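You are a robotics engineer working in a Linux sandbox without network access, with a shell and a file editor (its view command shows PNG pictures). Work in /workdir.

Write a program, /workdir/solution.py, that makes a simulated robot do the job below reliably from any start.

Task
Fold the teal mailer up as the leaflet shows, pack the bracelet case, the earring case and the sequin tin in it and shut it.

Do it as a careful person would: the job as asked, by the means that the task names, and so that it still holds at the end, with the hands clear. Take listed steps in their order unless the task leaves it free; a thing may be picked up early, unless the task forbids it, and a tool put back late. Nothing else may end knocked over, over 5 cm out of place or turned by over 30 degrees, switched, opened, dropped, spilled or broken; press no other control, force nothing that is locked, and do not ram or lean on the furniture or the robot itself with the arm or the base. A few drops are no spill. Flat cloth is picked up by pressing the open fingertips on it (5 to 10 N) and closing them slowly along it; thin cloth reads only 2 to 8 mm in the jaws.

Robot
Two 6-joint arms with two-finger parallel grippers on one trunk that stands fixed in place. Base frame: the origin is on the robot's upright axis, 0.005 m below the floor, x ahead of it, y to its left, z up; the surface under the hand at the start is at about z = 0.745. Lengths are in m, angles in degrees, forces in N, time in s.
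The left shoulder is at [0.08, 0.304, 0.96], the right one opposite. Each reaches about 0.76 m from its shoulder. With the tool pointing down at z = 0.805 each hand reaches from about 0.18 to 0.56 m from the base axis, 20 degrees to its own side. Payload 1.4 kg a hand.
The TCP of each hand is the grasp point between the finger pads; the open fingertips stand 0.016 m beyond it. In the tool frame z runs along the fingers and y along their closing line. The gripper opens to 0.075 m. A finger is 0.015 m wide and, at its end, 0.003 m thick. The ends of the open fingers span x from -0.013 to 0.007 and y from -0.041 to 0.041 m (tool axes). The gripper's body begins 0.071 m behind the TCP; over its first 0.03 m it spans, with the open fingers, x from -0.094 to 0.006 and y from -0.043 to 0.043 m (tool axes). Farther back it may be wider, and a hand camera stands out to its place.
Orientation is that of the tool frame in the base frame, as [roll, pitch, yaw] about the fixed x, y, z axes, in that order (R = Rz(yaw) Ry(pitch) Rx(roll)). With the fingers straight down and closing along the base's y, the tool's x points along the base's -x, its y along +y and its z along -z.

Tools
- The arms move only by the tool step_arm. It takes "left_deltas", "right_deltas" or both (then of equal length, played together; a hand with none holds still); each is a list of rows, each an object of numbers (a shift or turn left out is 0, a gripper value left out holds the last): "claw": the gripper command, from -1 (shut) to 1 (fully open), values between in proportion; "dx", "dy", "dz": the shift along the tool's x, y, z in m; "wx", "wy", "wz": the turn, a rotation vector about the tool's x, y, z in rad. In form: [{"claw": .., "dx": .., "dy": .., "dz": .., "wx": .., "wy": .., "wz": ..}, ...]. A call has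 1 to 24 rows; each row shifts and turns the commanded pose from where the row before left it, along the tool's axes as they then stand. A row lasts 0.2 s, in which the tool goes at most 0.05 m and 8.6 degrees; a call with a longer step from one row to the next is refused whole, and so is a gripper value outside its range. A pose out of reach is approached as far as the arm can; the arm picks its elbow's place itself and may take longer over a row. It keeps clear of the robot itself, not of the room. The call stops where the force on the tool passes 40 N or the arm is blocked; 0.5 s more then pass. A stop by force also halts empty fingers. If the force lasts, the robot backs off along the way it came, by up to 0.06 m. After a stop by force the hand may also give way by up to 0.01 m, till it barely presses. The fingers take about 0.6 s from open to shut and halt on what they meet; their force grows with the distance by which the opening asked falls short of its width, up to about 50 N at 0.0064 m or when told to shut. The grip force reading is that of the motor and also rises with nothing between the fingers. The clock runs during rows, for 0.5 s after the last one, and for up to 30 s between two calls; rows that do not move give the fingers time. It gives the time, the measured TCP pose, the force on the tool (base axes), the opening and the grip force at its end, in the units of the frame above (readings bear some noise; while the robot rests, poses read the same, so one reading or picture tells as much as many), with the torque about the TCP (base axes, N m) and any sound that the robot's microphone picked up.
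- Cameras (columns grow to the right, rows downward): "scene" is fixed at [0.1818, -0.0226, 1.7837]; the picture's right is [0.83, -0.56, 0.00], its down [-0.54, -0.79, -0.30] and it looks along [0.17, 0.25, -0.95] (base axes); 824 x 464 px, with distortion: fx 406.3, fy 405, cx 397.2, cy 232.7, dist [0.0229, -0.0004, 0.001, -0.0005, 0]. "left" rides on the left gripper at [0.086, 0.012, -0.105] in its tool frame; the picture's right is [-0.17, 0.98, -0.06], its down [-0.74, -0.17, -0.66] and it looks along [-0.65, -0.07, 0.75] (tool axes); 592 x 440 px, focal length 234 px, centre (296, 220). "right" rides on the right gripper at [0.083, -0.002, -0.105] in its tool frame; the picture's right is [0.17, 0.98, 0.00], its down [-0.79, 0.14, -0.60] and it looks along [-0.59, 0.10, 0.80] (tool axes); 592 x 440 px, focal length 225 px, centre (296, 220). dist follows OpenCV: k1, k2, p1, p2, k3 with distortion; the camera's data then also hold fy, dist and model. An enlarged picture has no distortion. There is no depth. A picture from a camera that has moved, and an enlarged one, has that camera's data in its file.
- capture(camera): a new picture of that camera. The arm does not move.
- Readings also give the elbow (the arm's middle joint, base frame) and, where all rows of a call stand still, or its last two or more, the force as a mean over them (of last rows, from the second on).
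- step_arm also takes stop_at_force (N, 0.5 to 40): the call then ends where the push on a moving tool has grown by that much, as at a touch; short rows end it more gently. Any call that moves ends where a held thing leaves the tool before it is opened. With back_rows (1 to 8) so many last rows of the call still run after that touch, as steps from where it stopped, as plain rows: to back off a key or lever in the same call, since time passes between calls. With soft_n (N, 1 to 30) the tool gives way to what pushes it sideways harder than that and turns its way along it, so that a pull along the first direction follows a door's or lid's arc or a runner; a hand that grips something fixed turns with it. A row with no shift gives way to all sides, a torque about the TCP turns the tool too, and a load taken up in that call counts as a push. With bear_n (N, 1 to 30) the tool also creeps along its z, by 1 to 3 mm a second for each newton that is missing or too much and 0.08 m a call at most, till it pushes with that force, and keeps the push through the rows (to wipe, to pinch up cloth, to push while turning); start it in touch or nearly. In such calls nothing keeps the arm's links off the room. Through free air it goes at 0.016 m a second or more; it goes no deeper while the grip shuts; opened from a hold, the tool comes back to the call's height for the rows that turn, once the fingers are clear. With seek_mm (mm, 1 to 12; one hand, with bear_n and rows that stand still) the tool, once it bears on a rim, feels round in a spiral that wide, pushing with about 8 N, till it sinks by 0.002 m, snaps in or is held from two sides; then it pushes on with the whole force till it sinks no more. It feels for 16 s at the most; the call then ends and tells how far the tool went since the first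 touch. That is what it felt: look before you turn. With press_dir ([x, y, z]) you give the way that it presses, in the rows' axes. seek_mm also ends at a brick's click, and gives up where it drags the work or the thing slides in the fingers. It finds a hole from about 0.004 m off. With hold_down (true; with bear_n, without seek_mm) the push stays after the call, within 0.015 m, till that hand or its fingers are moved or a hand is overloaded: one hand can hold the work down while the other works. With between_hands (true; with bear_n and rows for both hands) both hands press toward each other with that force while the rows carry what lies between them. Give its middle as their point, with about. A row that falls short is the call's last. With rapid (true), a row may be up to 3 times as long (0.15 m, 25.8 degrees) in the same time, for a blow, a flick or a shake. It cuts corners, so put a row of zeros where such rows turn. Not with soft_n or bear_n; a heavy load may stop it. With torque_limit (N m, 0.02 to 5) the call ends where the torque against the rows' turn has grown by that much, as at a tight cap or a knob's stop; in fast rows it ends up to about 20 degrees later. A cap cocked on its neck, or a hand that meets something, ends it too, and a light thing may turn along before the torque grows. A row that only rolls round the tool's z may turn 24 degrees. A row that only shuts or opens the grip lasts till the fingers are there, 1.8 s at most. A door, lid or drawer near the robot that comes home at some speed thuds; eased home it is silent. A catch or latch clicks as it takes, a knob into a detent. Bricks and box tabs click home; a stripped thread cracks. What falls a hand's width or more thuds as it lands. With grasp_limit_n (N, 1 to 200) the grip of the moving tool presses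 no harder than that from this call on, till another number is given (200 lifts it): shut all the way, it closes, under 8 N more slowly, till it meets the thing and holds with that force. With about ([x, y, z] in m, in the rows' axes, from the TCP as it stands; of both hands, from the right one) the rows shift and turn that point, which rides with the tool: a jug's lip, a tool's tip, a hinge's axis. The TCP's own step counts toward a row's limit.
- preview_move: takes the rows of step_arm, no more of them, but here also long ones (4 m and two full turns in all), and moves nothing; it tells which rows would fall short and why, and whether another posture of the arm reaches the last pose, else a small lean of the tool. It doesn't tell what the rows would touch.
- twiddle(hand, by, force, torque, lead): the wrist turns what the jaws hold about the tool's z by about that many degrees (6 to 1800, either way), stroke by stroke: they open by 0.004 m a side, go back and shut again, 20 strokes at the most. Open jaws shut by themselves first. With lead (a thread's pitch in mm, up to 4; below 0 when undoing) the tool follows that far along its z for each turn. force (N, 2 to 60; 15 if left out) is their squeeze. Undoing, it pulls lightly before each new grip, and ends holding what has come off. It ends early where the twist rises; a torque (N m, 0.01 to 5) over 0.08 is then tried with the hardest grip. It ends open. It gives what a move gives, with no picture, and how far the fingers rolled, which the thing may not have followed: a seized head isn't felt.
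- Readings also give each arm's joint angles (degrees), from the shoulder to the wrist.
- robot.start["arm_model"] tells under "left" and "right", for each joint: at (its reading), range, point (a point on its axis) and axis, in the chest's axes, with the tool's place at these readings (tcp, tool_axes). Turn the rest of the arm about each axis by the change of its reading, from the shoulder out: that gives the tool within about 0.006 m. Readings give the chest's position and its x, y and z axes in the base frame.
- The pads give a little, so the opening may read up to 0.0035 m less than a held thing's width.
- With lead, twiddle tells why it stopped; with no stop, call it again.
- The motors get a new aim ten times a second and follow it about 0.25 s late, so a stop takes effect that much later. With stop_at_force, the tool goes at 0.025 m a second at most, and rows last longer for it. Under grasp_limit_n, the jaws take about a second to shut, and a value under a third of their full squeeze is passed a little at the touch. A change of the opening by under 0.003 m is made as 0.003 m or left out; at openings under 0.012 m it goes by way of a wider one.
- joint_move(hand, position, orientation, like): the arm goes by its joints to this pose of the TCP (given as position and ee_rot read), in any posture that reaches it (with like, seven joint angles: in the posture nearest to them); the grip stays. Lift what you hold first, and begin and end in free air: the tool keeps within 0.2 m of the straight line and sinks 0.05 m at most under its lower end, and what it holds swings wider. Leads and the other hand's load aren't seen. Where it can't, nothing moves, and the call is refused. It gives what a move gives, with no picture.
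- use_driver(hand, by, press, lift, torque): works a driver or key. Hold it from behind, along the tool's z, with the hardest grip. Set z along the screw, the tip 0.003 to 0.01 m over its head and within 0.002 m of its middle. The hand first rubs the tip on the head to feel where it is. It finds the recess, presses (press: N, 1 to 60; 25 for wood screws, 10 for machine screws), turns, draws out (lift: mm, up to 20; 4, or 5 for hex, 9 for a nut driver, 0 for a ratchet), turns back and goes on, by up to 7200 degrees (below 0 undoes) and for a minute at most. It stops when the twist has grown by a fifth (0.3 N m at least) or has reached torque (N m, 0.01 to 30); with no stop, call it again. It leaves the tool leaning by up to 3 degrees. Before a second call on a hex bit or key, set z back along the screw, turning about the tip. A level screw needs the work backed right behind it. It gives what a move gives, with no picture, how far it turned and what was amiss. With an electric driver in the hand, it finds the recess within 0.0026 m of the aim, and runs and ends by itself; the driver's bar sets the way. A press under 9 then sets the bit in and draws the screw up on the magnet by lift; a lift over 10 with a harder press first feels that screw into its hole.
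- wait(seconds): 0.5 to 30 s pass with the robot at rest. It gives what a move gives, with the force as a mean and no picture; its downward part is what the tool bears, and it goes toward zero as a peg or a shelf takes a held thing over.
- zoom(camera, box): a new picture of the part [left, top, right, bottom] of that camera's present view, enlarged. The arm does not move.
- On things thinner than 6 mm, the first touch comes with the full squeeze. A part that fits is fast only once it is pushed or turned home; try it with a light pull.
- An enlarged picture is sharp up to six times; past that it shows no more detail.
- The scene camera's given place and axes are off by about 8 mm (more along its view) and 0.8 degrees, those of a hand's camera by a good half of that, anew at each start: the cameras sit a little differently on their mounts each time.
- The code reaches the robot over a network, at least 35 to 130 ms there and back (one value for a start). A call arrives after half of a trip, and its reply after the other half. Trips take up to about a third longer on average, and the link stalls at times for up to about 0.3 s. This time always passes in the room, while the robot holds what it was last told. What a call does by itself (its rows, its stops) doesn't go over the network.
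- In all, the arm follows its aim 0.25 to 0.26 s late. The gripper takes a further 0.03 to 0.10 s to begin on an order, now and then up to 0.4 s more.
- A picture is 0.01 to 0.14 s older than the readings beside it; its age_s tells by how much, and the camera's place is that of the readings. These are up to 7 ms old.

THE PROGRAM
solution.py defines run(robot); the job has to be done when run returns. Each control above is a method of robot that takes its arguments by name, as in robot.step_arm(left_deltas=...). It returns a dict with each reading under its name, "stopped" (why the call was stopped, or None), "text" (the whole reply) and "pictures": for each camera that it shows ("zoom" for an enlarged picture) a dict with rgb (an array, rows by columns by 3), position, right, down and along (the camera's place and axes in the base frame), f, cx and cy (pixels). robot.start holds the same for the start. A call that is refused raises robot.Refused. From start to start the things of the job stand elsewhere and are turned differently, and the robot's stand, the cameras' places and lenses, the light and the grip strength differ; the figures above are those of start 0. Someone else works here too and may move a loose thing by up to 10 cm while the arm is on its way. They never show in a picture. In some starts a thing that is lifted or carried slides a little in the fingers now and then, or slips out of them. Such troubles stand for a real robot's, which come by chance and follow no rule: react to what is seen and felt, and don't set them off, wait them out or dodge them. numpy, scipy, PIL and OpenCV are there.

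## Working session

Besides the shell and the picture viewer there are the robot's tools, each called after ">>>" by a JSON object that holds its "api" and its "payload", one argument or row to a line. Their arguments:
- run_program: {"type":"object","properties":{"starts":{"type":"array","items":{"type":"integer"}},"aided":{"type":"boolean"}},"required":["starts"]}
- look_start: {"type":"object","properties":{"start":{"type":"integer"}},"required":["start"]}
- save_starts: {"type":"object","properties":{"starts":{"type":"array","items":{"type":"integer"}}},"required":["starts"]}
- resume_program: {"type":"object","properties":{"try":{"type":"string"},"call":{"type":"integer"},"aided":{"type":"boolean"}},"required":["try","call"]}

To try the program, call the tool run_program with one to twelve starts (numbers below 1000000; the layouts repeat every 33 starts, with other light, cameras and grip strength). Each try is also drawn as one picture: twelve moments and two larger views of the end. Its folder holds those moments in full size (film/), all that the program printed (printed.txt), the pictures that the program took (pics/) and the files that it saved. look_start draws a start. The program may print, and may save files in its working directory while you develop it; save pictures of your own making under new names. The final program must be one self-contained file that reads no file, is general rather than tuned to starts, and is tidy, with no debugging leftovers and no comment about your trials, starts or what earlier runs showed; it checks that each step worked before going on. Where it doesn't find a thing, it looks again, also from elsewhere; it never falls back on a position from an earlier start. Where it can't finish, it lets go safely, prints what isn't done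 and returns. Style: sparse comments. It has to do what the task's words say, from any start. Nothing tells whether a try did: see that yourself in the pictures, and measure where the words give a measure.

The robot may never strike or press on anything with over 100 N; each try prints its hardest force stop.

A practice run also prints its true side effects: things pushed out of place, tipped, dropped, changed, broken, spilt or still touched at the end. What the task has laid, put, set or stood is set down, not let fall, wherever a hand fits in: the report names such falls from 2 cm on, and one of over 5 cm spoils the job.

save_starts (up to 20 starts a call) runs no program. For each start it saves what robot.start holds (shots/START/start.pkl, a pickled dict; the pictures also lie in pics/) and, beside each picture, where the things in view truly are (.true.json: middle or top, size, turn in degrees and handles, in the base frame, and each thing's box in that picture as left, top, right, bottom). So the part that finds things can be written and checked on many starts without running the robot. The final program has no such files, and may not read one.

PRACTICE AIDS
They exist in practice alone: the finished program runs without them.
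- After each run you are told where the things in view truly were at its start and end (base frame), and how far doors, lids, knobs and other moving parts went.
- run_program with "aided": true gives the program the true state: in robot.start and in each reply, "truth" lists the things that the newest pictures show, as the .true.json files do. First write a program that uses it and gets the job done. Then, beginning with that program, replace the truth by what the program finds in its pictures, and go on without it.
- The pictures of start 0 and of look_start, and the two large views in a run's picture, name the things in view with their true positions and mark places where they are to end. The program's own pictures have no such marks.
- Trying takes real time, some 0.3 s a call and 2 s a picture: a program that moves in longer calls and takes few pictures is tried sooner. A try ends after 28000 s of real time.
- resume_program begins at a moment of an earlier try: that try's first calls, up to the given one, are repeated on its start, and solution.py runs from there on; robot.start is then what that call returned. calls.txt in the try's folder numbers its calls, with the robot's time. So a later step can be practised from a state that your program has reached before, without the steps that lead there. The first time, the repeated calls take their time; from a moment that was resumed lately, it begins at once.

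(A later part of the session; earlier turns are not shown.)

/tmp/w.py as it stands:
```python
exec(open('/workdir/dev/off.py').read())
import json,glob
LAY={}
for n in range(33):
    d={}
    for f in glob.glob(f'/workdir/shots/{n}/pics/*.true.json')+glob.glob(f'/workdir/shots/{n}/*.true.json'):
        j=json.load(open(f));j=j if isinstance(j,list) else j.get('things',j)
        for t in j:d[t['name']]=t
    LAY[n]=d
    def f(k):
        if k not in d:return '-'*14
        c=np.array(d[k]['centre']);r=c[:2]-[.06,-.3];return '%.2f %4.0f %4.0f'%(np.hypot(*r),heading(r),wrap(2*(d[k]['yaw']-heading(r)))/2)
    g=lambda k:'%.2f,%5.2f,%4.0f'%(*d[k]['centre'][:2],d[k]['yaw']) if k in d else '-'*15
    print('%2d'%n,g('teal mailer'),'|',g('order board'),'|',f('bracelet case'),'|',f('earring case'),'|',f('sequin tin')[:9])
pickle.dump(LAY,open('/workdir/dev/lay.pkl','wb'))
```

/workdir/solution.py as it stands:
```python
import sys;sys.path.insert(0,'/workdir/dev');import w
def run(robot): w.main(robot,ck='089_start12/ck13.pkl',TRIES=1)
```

```bash
cd /workdir && sed -n 276,336p src/e_job.py
```

```text
    def fold_side(self, side):
        """Raise a side wall and roll its inner wall over the ears till the tabs click into the floor."""
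        arm = self.arms[side]
        holder = self.other(arm)

        def plan(way, tilt):
            self.stance = attitude(270, 0, -tilt)
            grip = self.on_inner(0, 20, 50, 46)
            return {arm: [self.on_ear(80), backed(grip, 60), grip, self.on_inner(97, 7, 104, 46), self.on_top(10, 106),
                          self.astride(45, 95, 7)[0], self.astride(90, 150, -6)[0]],
                    holder: self.front_keys(*way)}

        way, tilt = self.station(plan, [(abs(tilt - 20) / 12, side, way, tilt)
                                        for way, tilt in product(FRONT_HOLDS, (10, 20, 32))])
        self.stance = attitude(270, 0, -tilt)
        flat = self.angle("outer") < 30
        first = backed(self.on_ear(self.angle("back")) if flat else self.astride(45, 95, 7)[0], 60)
        self.approach((arm, first, 24), (holder, self.over_front(*way), 32))
        self.take_front(holder, *way)
        self.play(self.path(holder).stay(3, force=-16 * Z))
        if flat:
            self.square_back(arm)
            self.raise_side(arm)
            self.crease_top(arm)
        self.lock_side(arm, holder)

    def on_ear(self, wall):
        return frame(self.stance, self.spot("back_ear", 138, 98, back=wall))

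    def square_back(self, arm):
        """Pull the back wall upright by its ear, which has to fit under the side wall's top."""
        self.steer(self.path(arm).line(self.on_ear(self.angle("back")), 10))
        path = self.path(arm).jaws(0).line(self.on_ear(91), rows=6, force=(0, -1, -3)).stay(3)
        self.play(path, grasp_limit_n=20)
        self.play(self.path(arm).unload().jaws(20).back(50), grasp_limit_n=200)
        self.expect(5, back=86)

    def on_top(self, outer, top, reach=2.5):
        return frame(turn(Y, 90 - outer - top) @ self.stance, self.spot("top", 161.2 + reach, -14, outer=outer, top=top))

    def raise_side(self, arm):
        inner = self.angle("inner") + self.angle("top")
        reach = np.interp(inner, [12, 28], [54, 42])
        slack = (62 - reach) * sin(50 - inner)
        around = self.on_inner(self.angle("outer"), inner, 50, reach, slack / 2 - 2)
        self.travel(arm, placed(self.axes, backed(around, 50)), 24)
        self.steer(self.path(arm).line(backed(around, 28), 12), within=1.5, tries=3)
        self.steer(self.path(arm).line(around, 7))
        self.play(self.path(arm).stay(gap=slack + 2).line(self.on_inner(8, 42, 50, reach), rows=5, gap=0).stay(2),
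                  grasp_limit_n=20)
        for outer in np.linspace(18, 97, 8):
            slope = np.interp(outer, [8, 40, 97], [50, 75, 104])
            self.follow(arm, [self.on_inner(outer, slope - outer, slope, reach)])
        path = self.path(arm)
        for outer in (85, 70, 55, 45):
            path.line(self.on_inner(outer, 15, outer + 15, reach), relax=True)
        self.play(path.stay(2, gap=28), grasp_limit_n=200)
        self.expect(10, outer=43, inner=15)
        self.look(arm)

    def crease_top(self, arm):
```

```bash
cd /workdir && cat src/a_arm.py
```

```text
"""Fold a roll-end mailer, pack three things in it and shut it. Lengths are in mm, angles in degrees."""
from contextlib import suppress
from functools import partial
from itertools import product

import cv2
import numpy as np
from scipy.optimize import least_squares
from scipy.spatial import cKDTree
from scipy.spatial.transform import Rotation

METRE = 1000.0
X, Y, Z = np.eye(3)
SIGN = {"left": -1, "right": 1}


class Trouble(Exception):
    """A step did not work."""


class OutOfReach(Trouble):
    """A planned pose has no free posture."""


class Slipped(Trouble):
    """What the jaws held has left them."""


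# ---------------------------------------------------------------- geometry

def sin(degrees):
    return np.sin(np.radians(degrees))


def cos(degrees):
    return np.cos(np.radians(degrees))


def length(vectors):
    return np.linalg.norm(vectors, axis=-1)


def unit(vectors):
    vectors = np.asarray(vectors, float)
    return vectors / np.maximum(length(vectors)[..., None], 1e-12)


def heading(vector):
    return np.degrees(np.arctan2(vector[1], vector[0]))


def wrap(degrees):
    return (degrees + 180) % 360 - 180


def spin(vector):
    return cv2.Rodrigues(np.asarray(vector, float))[0]


def turn(axis, degrees):
    """Rotation matrices about one axis, for one angle or an array of them."""
    x, y, z = axis
    cross = np.array([[0, -z, y], [z, 0, -x], [-y, x, 0]])
    degrees = np.asarray(degrees, float)[..., None, None]
    return np.eye(3) + sin(degrees) * cross + (1 - cos(degrees)) * (cross @ cross)


def rotvec(matrix):
    return Rotation.from_matrix(matrix).as_rotvec()


def frame(rotation=np.eye(3), origin=(0, 0, 0)):
    pose = np.zeros(np.broadcast_shapes(np.shape(rotation)[:-2], np.shape(origin)[:-1]) + (4, 4))
    pose[..., :3, :3], pose[..., :3, 3], pose[..., 3, 3] = rotation, origin, 1
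    return pose


def invert(pose):
    return frame(pose[:3, :3].T, -pose[:3, :3].T @ pose[:3, 3])


def carry(pose, points):
    points = np.asarray(points, float)
    if points.ndim == 1:
        return pose[..., :3, :3] @ points + pose[..., :3, 3]
    return points @ np.swapaxes(pose[..., :3, :3], -1, -2) + pose[..., None, :3, 3]


def about(point, rotation):
    return frame(rotation, point - rotation @ point)


def moved(pose, x=0.0, y=0.0, z=0.0):
    return frame(origin=(x, y, z)) @ pose


def level(x, y, yaw, z=0.0):
    return frame(turn(Z, yaw), np.stack(np.broadcast_arrays(x, y, z), -1))


def place_of(pose):
    return np.r_[pose[:2, 3], heading(pose[:, 0])]


def nudge(change):
    """A small change of pose, given as a shift and a turn."""
    return frame(spin(np.radians(change[3:])), change[:3])


def backed(pose, distance):
    return pose @ frame(origin=-distance * Z)


def blend(a, b, share):
    step = rotvec(a[:3, :3].T @ b[:3, :3]) * share
    return frame(a[:3, :3] @ spin(step), a[:3, 3] + (b[:3, 3] - a[:3, 3]) * share)


def apart(a, b):
    """Distance and angle between two poses."""
    angle = length(rotvec(a[:3, :3].T @ b[:3, :3]))
    return np.array([length(a[:3, 3] - b[:3, 3]), np.degrees(angle)])


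def attitude(camera_side, lean_x=0.0, lean_y=0.0):
    """Fingers down, camera toward that heading, wrist leaning toward x and y."""
    return spin(np.radians([-lean_y, lean_x, 0.0])) @ turn(Z, camera_side) @ turn(X, 180)


def straddle(point, rotation, gap, toward):
    """The pose with one fingertip at the point and the other one on the given side of it."""
    jaws = rotation[:, 1]
    return frame(rotation, point + jaws * np.sign(jaws @ toward) * gap / 2)


def placed(axes, poses):
    """Poses of a hand, given in axes that may be mirrored."""
    return axes @ poses @ np.diag([1, np.sign(np.linalg.det(axes).sum()), 1, 1])


def camera_pose(picture):
    axes = np.c_[picture["right"], picture["down"], picture["along"]]
    return frame(spin(rotvec(axes)), METRE * np.array(picture["position"]))


# --------------------------------------------------------------------- arm

JOINTS = [0, 1, 3, 4, 5, 6]
TIP = frame(origin=(-1, 0, 16))
OPEN, NARROW = 75.0, 3.0
WRIST, WRIST_LINK = np.array([-43.0, 0, -182]), 74.0
PLAY = np.array([0.28, 0.7, 0.65, 0.5, 0.48, 0.4])
STIFFNESS = np.radians([80, 80, 85, 14, 11, 11]) * METRE
LEAD = np.array([6, 6, 6, 14, 14, 8])
# Balls as x, y, z and radius: those that the robot keeps off its body, then the hand's real shape.
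GUARD = np.array([[-4, 36, -20, 40], [-4, -36, -20, 40], [-7, 48, -72, 44], [-7, -48, -72, 44],
                  [-80, 49, -79, 43], [-80, -49, -79, 43], [-52, 0, -135, 61], [-44, 0, -217, 55],
                  [89, 5, -137, 38]])
FINGER = np.array([[0, 2, -4, 5], [-3, 3, -15, 8], [-8, 5, -28, 12], [-4, 9, -45, 12], [-28, 8, -45, 12],
                   [-6, 14, -68, 17], [-35, 14, -65, 16], [-58, 14, -66, 16], [-82, 14, -73, 16]])
PALM = np.array([[-15, 28, -92, 21], [-15, -28, -92, 21], [-75, 28, -92, 21], [-75, -28, -92, 21],
                 [-44, 0, -122, 38], [-44, 0, -178, 55], [98, 5, -131, 27], [25, 0, -135, 14], [55, 0, -135, 14]])
RADII = np.r_[FINGER[:, 3], FINGER[:, 3], PALM[:, 3], 42, 55, [42] * 4, [45] * 3]


class Arm:
    """Kinematics of one arm, as read from its motors and as it truly stands."""

    def __init__(self, name, start):
        model = start["arm_model"][name]
        chest = np.array(start["chest position"])
        self.name, self.sign = name, SIGN[name]
        self.home = np.array(model["at"])[JOINTS]
        self.limits = np.array(model["range"], float)[JOINTS] + [3, -3]
        self.limits[2, 0] = 22
        self.points = METRE * (np.array(model["point"])[JOINTS] + chest)
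        self.axes = unit(np.array(model["axis"])[JOINTS])
        self.tool = frame(spin(rotvec(np.array(model["tool_axes"]).T)), METRE * (model["tcp"] + chest))
        self.home_shape = self.shape(self.tool @ TIP)
        self.sense = np.sign(self.shape(self.chain(self.home + 0.5)[0] @ TIP) - self.home_shape)
        self.offset = np.zeros(6)
        self.sag = np.array([0, -1.43, 0, -1.15, 0, 0]) / METRE
        read = Rotation.from_euler("xyz", start[name + "_ee_rot"], degrees=True).as_matrix()
        read = frame(read, METRE * np.array(start[name + "_position"]))
        self.eye = invert(read @ TIP) @ camera_pose(start["pictures"][name])
        self.q, self.goal = self.home.copy(), self.home.copy()
        self.slack, self.load = np.zeros(6), np.zeros(9)
        self.command, self.gap = self.tool.copy(), OPEN

    def chain(self, q):
        """The TCP's pose and each joint's point and axis."""
        pose, points, axes = frame(origin=np.zeros(q.shape[:-1] + (3,))), [], []
        for i, (point, axis) in enumerate(zip(self.points, self.axes)):
            points.append(carry(pose, point))
            axes.append(pose[..., :3, :3] @ axis)
            pose = pose @ about(point, turn(axis, q[..., i] - self.home[i]))
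        return pose @ self.tool, np.stack(points, -2), np.stack(axes, -2)

    def tip(self, q=None):
        """The true pose of the point between the fingertips."""
        q = self.q if q is None else q
        _, points, axes = self.chain(q)
        lever = points[..., 5:, :] - points
        droop = self.sag * (axes[..., 0] * lever[..., 1] - axes[..., 1] * lever[..., 0])
        return self.chain(q + self.offset + droop)[0] @ TIP

    def balls(self, q, gap):
        """The middles of the balls that stand for the whole arm."""
        pose, points, axes = self.chain(q + self.offset)
        finger = FINGER[:, :3] + gap / 2 * Y
        hand = carry(pose @ TIP, np.vstack([finger, finger * [1, -1, 1], PALM[:, :3]]))
        shoulder, elbow, wrist = (points[..., i:i + 1, :] for i in (1, 2, 3))
        outward = axes[..., 4:5, :] * np.sign(self.axes[4] @ (self.points[4] - self.points[0]))
        motor = carry(pose @ TIP, [WRIST]) + 55 * outward
        share = np.arange(5)[:, None] / 4
        return np.concatenate([hand, motor, wrist + share * (elbow - wrist),
                               elbow + share[1:4] * (shoulder - elbow)], -2)

    def bearing(self, point):
        return heading(point - self.points[0])

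    def shape(self, poses):
        """The six angles that the arm's links make for these fingertip poses."""
        upper, fore = length(np.diff(self.points[1:4], axis=0))
        reach = carry(poses, WRIST) - self.points[0]
        base = np.arctan2(reach[..., 1], reach[..., 0])
        out = np.stack([np.cos(base), np.sin(base), 0 * base], -1)
        aside = np.cross(Z, out)
        x, y, z = np.moveaxis(poses[..., :3, :3], -1, 0)
        pitch = np.arctan2((z * out).sum(-1), -z[..., 2])
        shoulder = self.points[1] - self.points[0]
        ahead = (reach * out).sum(-1) - length(shoulder[:2]) - WRIST_LINK * np.sin(pitch)
        above = reach[..., 2] - shoulder[2] + WRIST_LINK * np.cos(pitch)
        elbow = np.arccos(np.clip((ahead ** 2 + above ** 2 - upper ** 2 - fore ** 2) / (2 * upper * fore), -1, 1))
        rise = np.arctan2(above, ahead) + np.arctan2(fore * np.sin(elbow), upper + fore * np.cos(elbow))
        x, y, z = ((axis * aside).sum(-1) for axis in (x, y, z))
        angles = [base, rise, elbow, rise - elbow - pitch, np.arcsin(z.clip(-1, 1)), np.arctan2(x, y)]
        return np.degrees(np.stack(angles, -1))

    def inverse(self, poses):
        return self.home + self.sense * (self.shape(poses) - self.home_shape) - self.offset

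    def solve(self, pose):
        """Joint readings at which the fingertips truly have this pose, or nearly so at a joint's end."""
        q = wanted = self.inverse(pose)
        if self.ease(pose) < -8:
            raise OutOfReach(f"the {self.name} hand cannot reach {pose[:3, 3].round().tolist()}")
        for _ in range(2):
            q = q + wanted - self.inverse(self.tip(q))
        return np.clip(q, *self.limits.T)

    def ease(self, poses):
        """How far poses stay from the joints' ends (degrees) and from the robot's body (mm)."""
        q = self.inverse(poses)
        joints = np.minimum(q - self.limits[:, 0], self.limits[:, 1] - q).min(-1)
        x, y, z = np.moveaxis(carry(poses, GUARD[:, :3]), -1, 0)
        beam = length(np.maximum(np.stack([x - 140, np.abs(z - 823) - 25, np.abs(y) - 420], -1), 0))
        mount = np.hypot(np.maximum(np.hypot(x - 60, np.abs(y) - 300) - 40, 0), np.maximum(z - 970, 0))
        room = np.minimum(np.minimum(beam, mount), np.hypot(x, y)) - GUARD[:, 3]
        return np.minimum(joints, room.min(-1) - 8)

    def order(self, q, load):
        """The pose to command so that the soft joints settle at q.

        The load is the force to exert, followed by a learnt lead for each joint.
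        """
        self.slack = np.clip(self.slack + (q - self.goal) / 0.12, -1, 1)
        self.goal, self.load = q, load
        now, points, axes = self.chain(q)
        torque = np.cross(axes, (now @ TIP)[:3, 3] - points) @ load[:3]
        aim = q + PLAY * self.slack + torque / STIFFNESS + load[3:]
        margin = np.array([2.5, 2.5, 6, 2.5, 2.5, 2.5])
        return self.chain(np.clip(aim, self.limits[:, 0] - margin, self.limits[:, 1] + margin))[0]

    def row(self, pose, gap):
        step = invert(self.command) @ pose
        self.command, self.gap = pose, gap
        values = np.r_[step[:3, 3] / METRE, rotvec(step[:3, :3]), np.clip(2 * gap / OPEN - 1, -1, 1)]
        return dict(zip(("dx", "dy", "dz", "wx", "wy", "wz", "claw"), values.round(8).tolist()))


class Path:
    """Planned rows of one arm, each as joint readings, load and opening. Its aims are given in some axes."""

    def __init__(self, arm, axes=np.eye(4)):
        self.arm, self.axes, self.rows = arm, axes, []
        self.q, self.load, self.gap = arm.goal, arm.load, arm.gap

    @property
    def pose(self):
        return placed(invert(self.axes), self.arm.tip(self.q))

    def add(self, postures, force=None, gap=None, relax=False):
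        load = np.zeros(9) if relax else self.load.copy()
        if force is not None:
            load[:3] = self.axes[:3, :3] @ force
        gap = self.gap if gap is None else gap
        for i, q in enumerate(postures, 1):
            self.rows.append((q, self.load + (load - self.load) * i / len(postures), gap))
        self.q, self.load, self.gap = postures[-1], load, gap
        return self

    def line(self, pose, step=20, rows=1, **options):
        begin = self.pose
        count = max(rows, int(np.ceil(max(apart(begin, pose) / [step, 7.5]))))
        poses = [placed(self.axes, blend(begin, pose, i / count)) for i in range(1, count + 1)]
        return self.add([self.arm.solve(pose) for pose in poses], **options)

    def shift(self, x=0.0, y=0.0, z=0.0, **options):
        return self.line(moved(self.pose, x, y, z), **options)

    def back(self, distance, **options):
        return self.line(backed(self.pose, distance), **options)

    def stay(self, rows=1, **options):
        return self.add([self.q] * rows, **options)

    def jaws(self, gap):
        """Stand still till the jaws have this opening or meet something."""
        return self.stay().stay(2, gap=gap)

    def unload(self, rows=3):
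        """Stop pushing, where the hand has really got to."""
        return self.add(list(np.linspace(self.q, self.arm.q, rows + 1)[1:]), relax=True)

    def swing(self, end, gap=None):
        """Go by the joints, through free air."""
        marks = self.arm.tip(np.linspace(self.q, end, 7))
        spans = np.array([apart(a, b) for a, b in zip(marks, marks[1:])]) / [32, 6.8]
        count = max(1, int(np.ceil(6 * spans.max())))
        return self.add(list(np.linspace(self.q, end, count + 1)[1:]), gap=gap, relax=True)


class Body:
    """Both arms, and the calls that move them."""

    def __init__(self, robot):
        self.robot = robot
        self.arms = {name: Arm(name, robot.start) for name in SIGN}
        self.left, self.right = self.arms["left"], self.arms["right"]
        self.reply = robot.start
        self.clicked = False

    def other(self, arm):
        return self.left if arm is self.right else self.right

    def opening(self, arm):
        return METRE * self.reply[arm.name + "_finger_gap"]

    def note(self, reply):
        self.reply = reply
        self.clicked |= "click" in reply["text"]
        for name, arm in self.arms.items():
            arm.q = np.array(reply[name + "_joint angles"])[JOINTS]

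    def settle(self, arm):
        """Make the commanded pose known again: it becomes the present one."""
        pose = arm.chain(arm.q)[0]
        angles = Rotation.from_matrix(pose[:3, :3]).as_euler("xyz", degrees=True)
        with suppress(self.robot.Refused):
            self.note(self.robot.joint_move(hand=arm.name, position=(pose[:3, 3] / METRE).tolist(),
                                            orientation=angles.tolist()))
        arm.command, arm.goal = pose, arm.q.copy()
        arm.slack, arm.load = np.zeros(6), np.zeros(9)

    def play(self, path, **options):
        arm, rows = path.arm, []
        for q, load, gap in path.rows:
            begin, end = arm.command, arm.order(q, load)
            parts = int(max(apart(begin, end) / [49, 8.5])) + 1
            rows += [arm.row(blend(begin, end, k / parts), gap) for k in range(1, parts + 1)]
        for first in range(0, len(rows), 24):
            try:
                self.note(self.robot.step_arm(**{arm.name + "_deltas": rows[first:first + 24]}, **options))
                fault = self.reply["stopped"] or "out of reach" in self.reply["text"] and "an arm fell short"
            except self.robot.Refused as refusal:
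                fault = str(refusal)
            if fault:
                self.settle(self.left)
                self.settle(self.right)
                raise (Slipped if "left the tool" in fault else Trouble)(fault)

    def steer(self, path, within=3.0, tries=2, gain=0.8, **options):
        """Play the path, then lead each joint by what it lags behind. Gives the distance still missing."""
        arm = path.arm
        for _ in range(tries):
            self.play(path, **options)
            arm.load = np.r_[arm.load[:3], np.clip(arm.load[3:] + gain * (arm.goal - arm.q), -LEAD, LEAD)]
            miss = apart(arm.tip(), arm.tip(arm.goal))[0]
            if miss < within:
                break
            path = Path(arm).stay()
        return miss
```

```bash
cd /workdir && cat dev/go.sh dev/l.sh dev/last.sh && cat dev/w.py 2>/dev/null | head -150; ls dev
```

```text
#!/bin/bash
echo "import sys;sys.path.insert(0,'/workdir/dev');import w
def run(robot): w.main(robot,$1)" > /workdir/solution.py
bash /workdir/dev/last.sh "$@" | sed -E 's/ ([LR]i=1[78]|[LR][bf]e=(8[0-9]|9[01])|[LR]i=(9[89]|10[0-7])|[LR]o=(89|90)|[LR]t=(7[2-9]|8[01])|[BF]=(8[89]|9[01]))//g; s/,74[0-9]//'
#!/bin/bash
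# usage: last.sh [skip pics] [count] [cols] [width]
cd /workdir; D=$(ls -d runs/*/ | tail -1); echo $D; cut -c1-220 ${D}log.txt | sed 's/ gap 0.0$//' | awk -v s="${FROM:-0}" 'NR>s'; tail -5 ${D}printed.txt; tail -1 ${D}calls.txt
if [ -n "$1" ]; then python3 dev/mont.py dev/a.png ${3:-4} ${4:-400} $(ls ${D}pics/*.png | tail -n +$(($1+1)) | head -${2:-12}); fi
"""Development wrapper: logging, truth, dumps, checkpoints."""
import os,traceback
exec(open('/workdir/dev/lib.py').read())
from devkit import log,Spy,truthline
LONG={'front':'front wall','back':'back wall','lid':'lid','tuck':'tuck flap'}
for _s in SIGN:
    for k,v in {'front ear':'front ear','back ear':'back ear','outer':'outer wall','top':'wall top','inner':'inner wall','wing':'lid wing'}.items():LONG[f'{_s} {k}']=f'{_s} {v}'
from devkit import SHORT
JL=open('joints.txt','w')
class Dev(Job):
    TRUTH=False;DUMP=True;STOP=True;TRACE=();CAM='zoom'
    def play(s,path,**k):
        super().play(path,**k);fn=[f.name for f in traceback.extract_stack()];a=path.arm
        print(json.dumps([s.robot.n,a.name,[f for f in fn if f not in('play','steer','follow')][-1]]+[np.round(x,2).tolist() for x in(a.goal,a.q,a.slack,a.load,path.rows[-1][0]-path.rows[max(-2,-len(path.rows))][0])]),file=JL,flush=True)
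        if set(fn)&set(s.TRACE) and 'travel' not in fn:
            a=path.arm
            if s.CAM=='zoom':Job.scene_view(s,carry(s.box,skin(s.angles)))
            else:s.robot.capture(camera={'own':a.name,'other':s.other(a).name}.get(s.CAM,s.CAM))
            T={t['name']:t for t in s.robot.last['truth']};B=s.true_box(T['teal mailer']) if 'teal mailer' in T else s.box
            log(f'    ~{s.robot.n}',[f for f in fn if f not in('play','steer','follow')][-1],a.name[0],carry(invert(B@s.mirror),a.tip()[:3,3]).round().astype(int),'lag',((a.tip()-a.tip(a.goal))[:3,3]@s.axes[:3,:3]).round().astype(int),'g%.0f'%s.opening(a),truthline(T.values()))
    def fresh(s):
        return {t['name']:t for r in s.seen for t in r.get('truth') or []}
    def hand_view(s,*a,**k):
        v=super().hand_view(*a,**k);s.keep(v,a[0].name);return v
    def scene_view(s,*a,**k):
        v=super().scene_view(*a,**k);s.keep(v,'scene');return v
    def keep(s,v,name):
        s.seen.append({'truth':s.robot.last.get('truth')});p=dict(v.picture);p['rgb']=cv2.imencode('.png',p['rgb'])[1]
        s.shots.append((name,p,v.pose,v.doubt[::3],s.greys[name],s.robot_balls(0),[(a.q,s.opening(a)) for a in s.arms.values()]))
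    def dump(s,kind,**k):
        if s.DUMP:pickle.dump(dict(k,shots=s.shots,truth=s.fresh(),step=s.step,side=s.side,shift=s.shift),open(f'{kind}_{s.robot.n:04d}.pkl','wb'))
    def true_box(s,t):return s.shift@level(*np.array(t['centre'][:2])*1e3,t['yaw'],s.z0)
    def survey(s):
        s.seen,s.shots=[],[];super().survey();T=s.fresh()
        if T:
            t=T['teal mailer'];s.z0=t['centre'][2]*1e3
            yaw=heading(np.subtract(T['teal mailer right wall top']['centre'],T['teal mailer left wall top']['centre']))
            s.shift=s.box@invert(level(*np.array(t['centre'][:2])*1e3,yaw,s.z0));log('  box err',s.box[:3,3]-np.array(t['centre'])*1e3,round(wrap(place_of(s.box)[2]-yaw),2),t['foot_top_z'])
        log('  box',place_of(s.box),'edge %d %.2f'%s.room.edge,'things',[n[:3] for n in s.things]);s.dump('survey',box=s.box)
    def calibrate(s,S):
        e={a:a.eye for a in s.arms.values()};super().calibrate(S)
        E=np.array([(invert(a.tip(q))@s.box@c@invert(a.eye))[:3,3] for a,q,c in S])
        log('  cal',len(S),E.std(0),*[x for a in e for x in(a.offset,(a.eye-e[a])[:3,3])])
    def look(s,*arms,**k):
        s.seen,s.shots=[],[];prior=(s.box,dict(s.angles),s.doubt.copy());
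        try:fit=super().look(*arms,**k)
        finally:T=s.fresh();s.dump('look',prior=prior,drift=s.drift.copy(),unsure=k.get('unsure',()))
        o=f'  #{s.robot.n} '+(truthline(T.values()) if T else '%d,%d y%d '%tuple(place_of(s.box))+' '.join(f'{SHORT[LONG[n]]}={a:.0f}' for n,a in s.angles.items() if abs(a)>2))+f' |{fit.matched},{fit.share:.2f}'
        if 'teal mailer' in T:
            B=s.true_box(T['teal mailer']);e=place_of(invert(B)@s.box);o+=' e%.0f,%.0f,%.0f'%tuple(e)
            if s.TRUTH and (np.abs(e)>[3,3,1.5]).any():s.box=B;o+='!'
        for n in HINGES:
            t=T.get('teal mailer '+LONG[n])
            if t and 'now' in t:
                if abs(s.angles[n]-t['now'])>3.5 and not(n.split()[0] in s.locked and 'wing' not in n):o+=f" {SHORT[LONG[n]]}{s.angles[n]-t['now']:+.0f}"
                if s.TRUTH:s.angles[n]=t['now']
        log(o);return fit
    def note_thing(s,name,views):
        ok=super().note_thing(name,views);t=s.robot.truth.get(name)
        if s.step>0:
            s.shots=s.shots[-len(views):];s.dump('thing',name=name,box=s.box)
            if t and ok:
                e=place_of(invert(s.shift@level(*np.array(t['centre'][:2])*1e3,t['yaw']))@s.things[name]);p=THINGS[name][2];e[2]=(e[2]+p/2)%p-p/2;log('  thing',name,e)
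        return ok
    def pack(s,name):
        super().pack(name);t=s.robot.truth.get(name)
        if t:log('  ',name,carry(invert(s.true_box(s.robot.truth['teal mailer']))@s.shift,np.array(t['centre'])*1e3),'tilt',t['tilt'])
    def report(s,staying,best,stages,arguments):
        f=lambda A:[getattr(a,'name',a) for a in A if np.ndim(a)==0 and not callable(a)]
        log('  station %.0f'%staying,s.side,f(arguments),*(['-> %.0f'%best]+[(f(g.args)+[a for a in g.args if isinstance(a,list)],place_of(g.args[-1][-1]).astype(int).tolist()) for g in stages] if stages else []))
    def station(s,plan,variants,home=HOME):
        A=super().station(plan,variants,home);P={a:placed(s.mirror,np.array(k)) for a,k in plan(*A).items()};B=s.box[None]
        c=[s.crowding(B)[0],s.strain(P,B)[0],s.risk(P,B)[0]]
        if sum(c)>10:
            card=cKDTree(carry(s.box,skin(s.angles)));W=[a.balls(a.inverse(s.box@p),40) for a,p in P.items()];o=''
            low=lambda n,x,t:f' {n}{x.min():.0f}@{[int(i) for i in np.unravel_index(x.argmin(),x.shape)]}' if x.min()<t else ''
            for (a,p),b in zip(P.items(),W):o+=' '+a.name[0]+':'+low('ease',a.ease(s.box@p),4)+low('room',clearance(s.room.obstacles,b,RADII),10)+low('card',clearance(card,b,RADII)[:,LINKS],7)+low('edge',s.room.depth((s.box@p)[:,:3,3])+999*(p[:,2,3]>=3),48)
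            if len(W)==2:o+=low('arms',np.minimum(spacing(W[0],W[1][:1]),spacing(W[1][:1],W[0]))[:,LINKS],14)
            log('    crowd,strain,risk',np.int32(c),o)
        return A
    TRIES=0
    def attempt(s,name,work,done):
        if not s.TRIES:return super().attempt(name,work,done)
        for _ in range(s.TRIES):
            work()
            if done():return True
    def recover(s):
        if s.STOP:raise
        super().recover()
    def save(s):
        r=s.robot;s.robot=None;s.seen,s.shots=[],[];pickle.dump((r.n,r.truth,s.__dict__),open(f'ck{s.step:02d}.pkl','wb'));s.robot=r
def main(robot,ck=None,until=99,cls=Dev,only=None,**flags):
    for k,v in flags.items():setattr(cls,k,v)
    if ck:
        job=cls.__new__(cls);n,T,job.__dict__=pickle.load(open('/workdir/runs/'+ck,'rb'));job.robot=Spy(robot,n);job.robot.truth=T
        for a in job.arms.values():a.__class__=Arm
        if not hasattr(job,'drift'):
            job.drift=DRIFT.copy()
            for job.side in job.locked:job.fix(front=89.5, back=89.5, front_ear=89.6, back_ear=89.6, outer=89.7, top=77, inner=102.3)
    else:job=cls(Spy(robot));job.step=0;job.shift=np.eye(4);job.seen,job.shots=[],[]
    t0=time.time()
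    for i,(name,work,done) in list(enumerate(job.steps()))[job.step:until]:
        if only and i not in only:continue
        job.step=i;job.save();log(f'[{i}] {name} #{job.robot.n} t={job.robot.t:.0f} real={time.time()-t0:.0f}')
        try:ok=job.attempt(name,work,done)
        except Exception as e:
            log('FAIL',repr(e),'<'.join(f'{f.name}:{f.lineno}' for f in traceback.extract_tb(e.__traceback__)[::-1][:6]));ok=False
        if not ok:log('STOPPED at',i,name);break
    else:job.step=i+1;job.save();log(f'DONE #{job.robot.n} t={job.robot.t:.0f} real={time.time()-t0:.0f}')
    return job
__pycache__
a.png
an2.py
an3.py
an4.py
an5.py
an6.py
an7.py
an8.py
b.png
cal.pkl
clear.py
col.py
d.sh
dd.sh
devkit.py
dry.py
e1.py
e2.py
e3.py
e4.py
ed.py
f1.py
f2.py
f3.py
f4.py
geo.py
go.sh
kin.py
l.sh
last.sh
lay.pkl
lib.py
lib0.py
lib1.py
m0.png
m1.png
m2.png
mont.py
off.py
rect.png
rect.py
s_move.py
summ.py
t1.py
t2.py
t3.py
t4.py
t5.py
top.py
tr.sh
tv.py
v2.py
vis.py
vt.py
w.py
win.sh
x0.py
x1.py
```

```bash
cd /workdir && cat src/b_model.py && grep -n "def wing" -A45 dev/x1.py | cut -c1-260
```

```text
# ------------------------------------------------------------------ mailer
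# Its axes: u to its right, v toward the lid, z up; the origin lies in the middle of the floor's card.

HALF_CARD = 1.3


def mirrored(half):
    return half + [(-u, v) for u, v in reversed(half)]


def cut_panels():
    """Each panel of the blank: its parent, its hinge's place and outward way, and its outline in mm."""
    panels = {
        "floor": (None, 0, X, mirrored([(98.2, -61.5), (98.2, 61.5)])),
        "front": ("floor", 61.5, -Y, mirrored([(4, -114.8), (9, -119.5), (10.3, -124.5), (95.3, -124.5),
                                               (95.3, -61.5)])),
        "back": ("floor", 61.5, Y, mirrored([(95.3, 61.5), (95.3, 124.5)])),
        "lid": ("back", 124.5, Y, mirrored([(87.3, 124.5), (87.3, 243.9)])),
        "tuck": ("lid", 243.9, Y, mirrored([(82.5, 243.9), (82.5, 276), (81.3, 284), (77, 291.5),
                                            (69, 297.7), (59, 300)])),
    }
    ear = [(95.3, 65), (149, 65), (153, 69), (153, 107), (128.5, 120.5), (95.3, 122.5)]
    wing = [(87.3, 127), (96, 128.5), (105, 133), (113, 139), (123, 149.5), (141, 177.5), (141, 218),
            (87.3, 236.5)]
    for side, sign in (("left", -1), ("right", 1)):
        for name, parent, place, outline in (
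                ("front ear", "front", 95.3, [(u, -v) for u, v in reversed(ear)]),
                ("back ear", "back", 95.3, ear),
                ("wing", "lid", 87.3, wing),
                ("outer", "floor", 98.2, [(98.2, -62.8), (161.2, -62.8), (161.2, 62.8), (98.2, 62.8)]),
                ("top", side + " outer", 161.2, [(161.2, -59), (168, -59), (168, 59), (161.2, 59)]),
                ("inner", side + " top", 168, [(168, -58.7), (230, -56), (230, 56), (168, 58.7)])):
            panels[f"{side} {name}"] = (parent, place, sign * X, [(sign * u, v) for u, v in outline][::sign])
    return panels


PANELS = cut_panels()
NAMES = list(PANELS)
HINGES = NAMES[1:]
OUTLINES = [np.pad(np.array(outline, float), ((0, 0), (0, 1))) for *_, outline in PANELS.values()]


def draw_blank():
    """A map of the flat blank that gives each panel's index, at two cells a mm."""
    cells = np.full((1280, 1280), -1, np.int16)
    for index, outline in enumerate(OUTLINES):
        cv2.fillPoly(cells, [np.int32(2 * outline[:, :2] + 640.5)], index)
    return cells


BLANK = draw_blank()


def panel_at(points):
    cells = np.clip(2 * points[..., :2] + 640.5, 0, 1279).astype(int)
    return BLANK[cells[..., 1], cells[..., 0]]


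def trace_edges(spacing=5):
    """Points along the panels' outlines, their outward directions and their panels."""
    points, outward, owners = [], [], []
    for index, outline in enumerate(OUTLINES):
        for a, b in zip(outline, np.roll(outline, -1, 0)):
            count = int(length(b - a) / spacing)
            points += [a + (b - a) * (i + 0.5) / count for i in range(count)]
            outward += [np.cross(unit(b - a), Z)] * count
            owners += [index] * count
    return np.array(points), np.array(outward), np.array(owners)


def lineage(name):
    return [name] + lineage(PANELS[name][0]) if name else []


EDGE, EDGE_OUT, EDGE_PANEL = trace_edges()
EDGE_NEIGHBOUR = panel_at(EDGE + EDGE_OUT)
HANGS_ON = np.array([[hinge in lineage(name) for hinge in HINGES] for name in NAMES])
SKIN = np.vstack([(EDGE - EDGE_OUT)[::4], np.mgrid[-220:221:20, -115:300:20, :1].reshape(3, -1).T])
SKIN = SKIN[panel_at(SKIN) >= 0]


def fold(angles):
    """The pose of each panel in the mailer's axes for these hinge angles."""
    poses = {}
    for name, (parent, place, outward, _) in PANELS.items():
        hinge = about(place * outward, turn(np.cross(outward, Z), angles.get(name, 0.0)))
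        poses[name] = poses[parent] @ hinge if parent else np.eye(4)
    return np.array(list(poses.values()))


def each(matrices, vectors):
    return (matrices[:, :3, :3] @ vectors[..., None])[..., 0]


def skin(angles):
    """Points all over the folded card."""
    poses = fold(angles)[panel_at(SKIN)]
    return each(poses, SKIN) + poses[:, :3, 3]


def cast(panels, origin, rays):
    """How far each ray goes till it meets a panel."""
    starts = each(panels.swapaxes(1, 2), origin - panels[:, :3, 3])[:, None]
    ways = rays @ panels[:, :3, :3]
    distance = -starts[..., 2] / (ways[..., 2] + 1e-9)
    met = panel_at(starts + distance[..., None] * ways) == np.arange(len(panels))[:, None]
    return np.where(met & (distance > 0), distance, np.inf).min(0)
268:    def wing(s,side,top=178,along=55):
269-        a=s.b.arms[side];sg=-1 if side=='left' else 1;name=side+' wing';t0=s.ang(name);l0=s.ang('lid')
270-        def P(t,off=0):
271-            o=np.interp(t,[0,90,160],[9,5.5,2.7])+off;d=np.interp(t,[50,80,110,150],[48,40,38,42]);tilt=np.interp(t,[20,70],[22,5]);lean=np.interp(t,[20,70],[35,42])
272-            p=s.spot(name,sg*(87.3+d),124.5+along,o,**{name:t,'lid':np.interp(t,[t0,t0+20,max(50,t0+21),max(80,t0+22),110,130],[l0,6,6,0,0,5])})
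273-            gap=max(3,d*sin(t)-o*cos(t)+1.3+np.interp(t,[30,80,105,135],[0,12,12,0]))*MM
274-            return s.finger(*p,(turn(X,tilt)@attitude(90+90*sg,sg*lean,0),),gap,(0,1,0)),gap
275-        T,g=P(t0,14)
276-        s.go(Path(a).swing(frame(origin=s.F(sg*.03,-.05,0))@T,gap=g).line(frame(origin=s.F(sg*.025,0,0))@T));s.check('out')
277-        s.steer(Path(a).line(T,.012));s.check('behind')
278-        for W in np.split(np.linspace(t0,top,17)[1:],8):
279-            p=Path(a)
280-            for t in W:T,g=P(t);p.line(T,gap=g,force=s.F(-sg*sin(t),-max(0,cos(t)),0)*1.5)
281-            s.steer(p,tries=1,tag='wing %d'%t);s.check(round(t));log('      w',s.ang(name),'lid',s.ang('lid'))
282-        s.pic(side);p=Path(a)
283-        for t in np.linspace(top,70,12)[1:]:T,g=P(t);p.line(T,rows=2,gap=g,relax=True)
284-        s.go(p.shift(s.F(sg*.05,0,0)).shift(s.F(0,-.06,.02)));s.fake(**{name:88});s.see(side)
285-    def wallhold2(s,side,f=16,v=-32,lean=30):
286-        a=s.b.arms[side];sg=-1 if side=='left' else 1;P=lambda z:s.P(sg*52,-62,38,90-90*sg,sg*18,0)@frame(origin=(0,0,-z*MM))
287-        s.steer(Path(a).swing(P(50),gap=.03));s.check('over wall');s.steer(Path(a).line(P(0),.008));s.check('on wall')
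288-        s.go(Path(a).stay(4,gap=0).stay(3,force=(0,0,-f)),tag='hold')
289-    def shove(s,side,x,y,yaw):
290-        a=s.b.arms[side];G=frame(turn(Z,yaw),[x,y,s.M[2,3]]);s.wallhold2(side,f=0);K=invert(s.M)@a.tip()
291-        n=int(max(np.array(apart(s.M@K,G@K))/[.01,3]))+1;p=Path(a)
292-        for i in range(1,n+1):p.line(blend(s.M,G,i/n)@K)
293-        s.steer(p,tag='carried');s.go(Path(a).stay(3,force=(0,0,-16)));s.M=G;s.pic(side)
294-        if s.rb.start:s.track()
295-    def tuck1(s,side,top=115,lu=0):
296-        a=s.b.arms[side];sg=-1 if side=='left' else 1;t0,l0=s.ang('tuck'),s.ang('lid');g=.075
297-        def P(t,up=0,fw=0):
298-            lid=np.interp(t,[t0,70],[l0,-10]);lean=np.interp(t,[t0,60,top],[6,20,22])
299-            p=s.spot('tuck',sg*45,300,0,tuck=t,lid=lid)-(2+fw)*Y
300-            return s.finger(*p,(turn(X,lean)@attitude(90-90*sg,sg*lu,0),),g,(0,1,0))@frame(origin=(0,0,(87-up)*MM))
301-        s.go(Path(a).swing(frame(origin=s.F(sg*.15,0,0))@P(t0,38,25),gap=g));s.check('above');s.steer(Path(a).line(P(t0,38,25)).line(P(t0,10,3),.01));s.check('on');s.pic(side)
302-        for t in np.linspace(t0+20,top,7):
303-            s.go(Path(a).line(P(t),rows=3,force=s.F(0,.5,-4)),tag='tuck %d'%t);s.check(round(t));log('      t',s.ang('tuck'),'lid',s.ang('lid'))
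304-        s.pic(side);p=Path(a)
305-        for t in np.linspace(top,50,8)[1:]:p.line(P(t),rows=2,relax=True)
306-        s.go(p.line(P(50,70)));s.fake(tuck=65,lid=-3);s.see(side)
307-    def pinchP(s,side,t,lid,lean,r=44,off=0,slack=0,lu=0,U=45):
308-        sg=-1 if side=='left' else 1;R=turn(X,lean)@attitude(90-90*sg,sg*lu,0)
309-        p=s.spot('tuck',sg*U,243.9+r,1.5+off,tuck=t,lid=lid);Q=fold(s.A)['lid'];y=turn(X,lean)@Y;h=carry(Q,[sg*U,243.9,-1.3])
310-        gap=(h-p)@y
311-        if (h-p)@(turn(X,lean)@Z)>0:gap=max(gap,(h-p)@Q[:3,2]/(y@Q[:3,2]))
312-        gap=np.clip(gap+slack,0,75)*MM
313-        return s.finger(*p,(R,),gap,(0,1,0)),gap
```

```bash
cd /workdir; tail -32 runs/090*/log.txt | cut -c1-200
```

```text
[14] pack the earring case #515 t=870 real=68
  station 0 right []
  thing earring case [0.1 1.  1.5]
  #528 417,106,742 y-86 B=89 F=90 L=-12 Lt=79 Rbe=90 Rfe=90 Ri=106 Ro=90 Rt=73 T=17 |627,0.55 e1,-0,0
  #536 416,105,742 y-85 B=89 F=90 L=-12 Lt=79 Rbe=90 Rfe=90 Ri=106 Ro=90 Rt=73 T=17 |652,0.56 e2,1,-0
   earring case [55.3 24.3 10. ] tilt 0
[15] pack the sequin tin #536 t=904 real=103
  station 0 right []
  thing sequin tin [-3.1 -1.  -3.5]
  #548 416,105,742 y-85 B=89 F=90 L=-12 Lfe=90 Li=100 Lo=90 Lt=79 Rfe=90 Ri=106 Ro=90 Rt=73 |644,0.72 e-2,1,-0
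  #557 416,105,742 y-85 B=89 F=90 L=-12 Lfe=90 Li=100 Lo=90 Lt=79 Lw=-1 Rfe=90 Ri=106 Rt=73 |660,0.73 e-4,1,-0
   sequin tin [-23. -10.  10.] tilt 0
[16] fold the tuck flap #557 t=937 real=135
  station 3 left ['left']
  #561 416,105,742 y-85 B=89 F=90 L=-12 Lfe=90 Li=100 Lo=90 Lt=79 Lw=-1 T=17 |455,0.63 e-5,-0,-0
  #566 416,105,742 y-85 B=89 F=90 L=-12 Lfe=90 Li=100 Lo=90 Lt=79 Lw=-1 Rt=73 T=53 |533,0.60 e-2,1,-0
  #573 420,106,742 y-85 B=91 F=90 Lfe=90 Li=100 Lo=90 Lt=79 Lw=-1 Rt=73 T=96 |414,0.57 e-4,2,-0 B-5 L+8 T-4
[17] fold the right wing #573 t=980 real=192
  station 65 right [] -> 4 (['left', [-45, 180, 0]], [430, 58, -72])
  #576 420,106,742 y-85 B=91 F=90 Lfe=90 Li=100 Lo=90 Lt=79 Lw=-1 Rfe=90 Rt=73 T=96 |512,0.68 e-3,-0,-0 B-5 L+6 Lw+4
  #584 437,58,742 y-72 B=91 F=90 Lfe=90 Li=100 Lo=90 Lt=79 Lw=-1 Rfe=90 Rt=73 T=96 |499,0.64 e-0,-1,0 B-4 L+5
  station 0 right []
  #592 437,58,742 y-72 F=90 Lfe=90 Li=100 Lo=90 Lt=79 Lw=-1 Rbe=90 Ri=106 Ro=90 Rt=73 |722,0.57 e-2,-1,0 Lw+4 Rw+5
  #612 429,55,742 y-75 F=90 L=2 Lfe=90 Li=100 Lo=90 Lt=79 Lw=-1 Ro=90 Rt=78 Rw=7 T=87 |456,0.48 e0,-0,-0 L+4 T+4 Lw+4 Rw+79
[18] fold the left wing #612 t=1051 real=314
  station 30 right [] -> 4 (['left', [-45, 180, 0]], [406, 110, -90])
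  #616 429,55,742 y-75 B=91 F=90 L=2 Lfe=90 Li=100 Lo=90 Lt=79 Lw=-1 Rfe=90 Rt=78 T=87 |439,0.57 e-2,3,0 L+4
  #625 410,114,742 y-91 B=91 F=90 L=2 Lfe=90 Li=100 Lo=90 Lt=79 Lw=-1 Rfe=90 Rt=78 T=87 |525,0.65 e-2,-0,1
  station 0 left []
  #631 410,114,742 y-91 F=90 Lbe=90 Li=100 Lo=90 Lt=79 Lw=-1 Rbe=90 Rfe=90 Ri=101 Ro=90 Rt=78 Rw=7 |756,0.51 e-2,-2,0 Lw+5 Rw+78
  #652 403,114,742 y-87 F=90 L=2 Lt=79 Lw=10 Rbe=90 Rfe=90 Ri=101 Ro=90 Rt=78 Rw=7 T=83 |585,0.53 e-2,-4,-0 L+11 T+4 Lw+69 Rw+78
STOPPED at 18 fold the left wing
```

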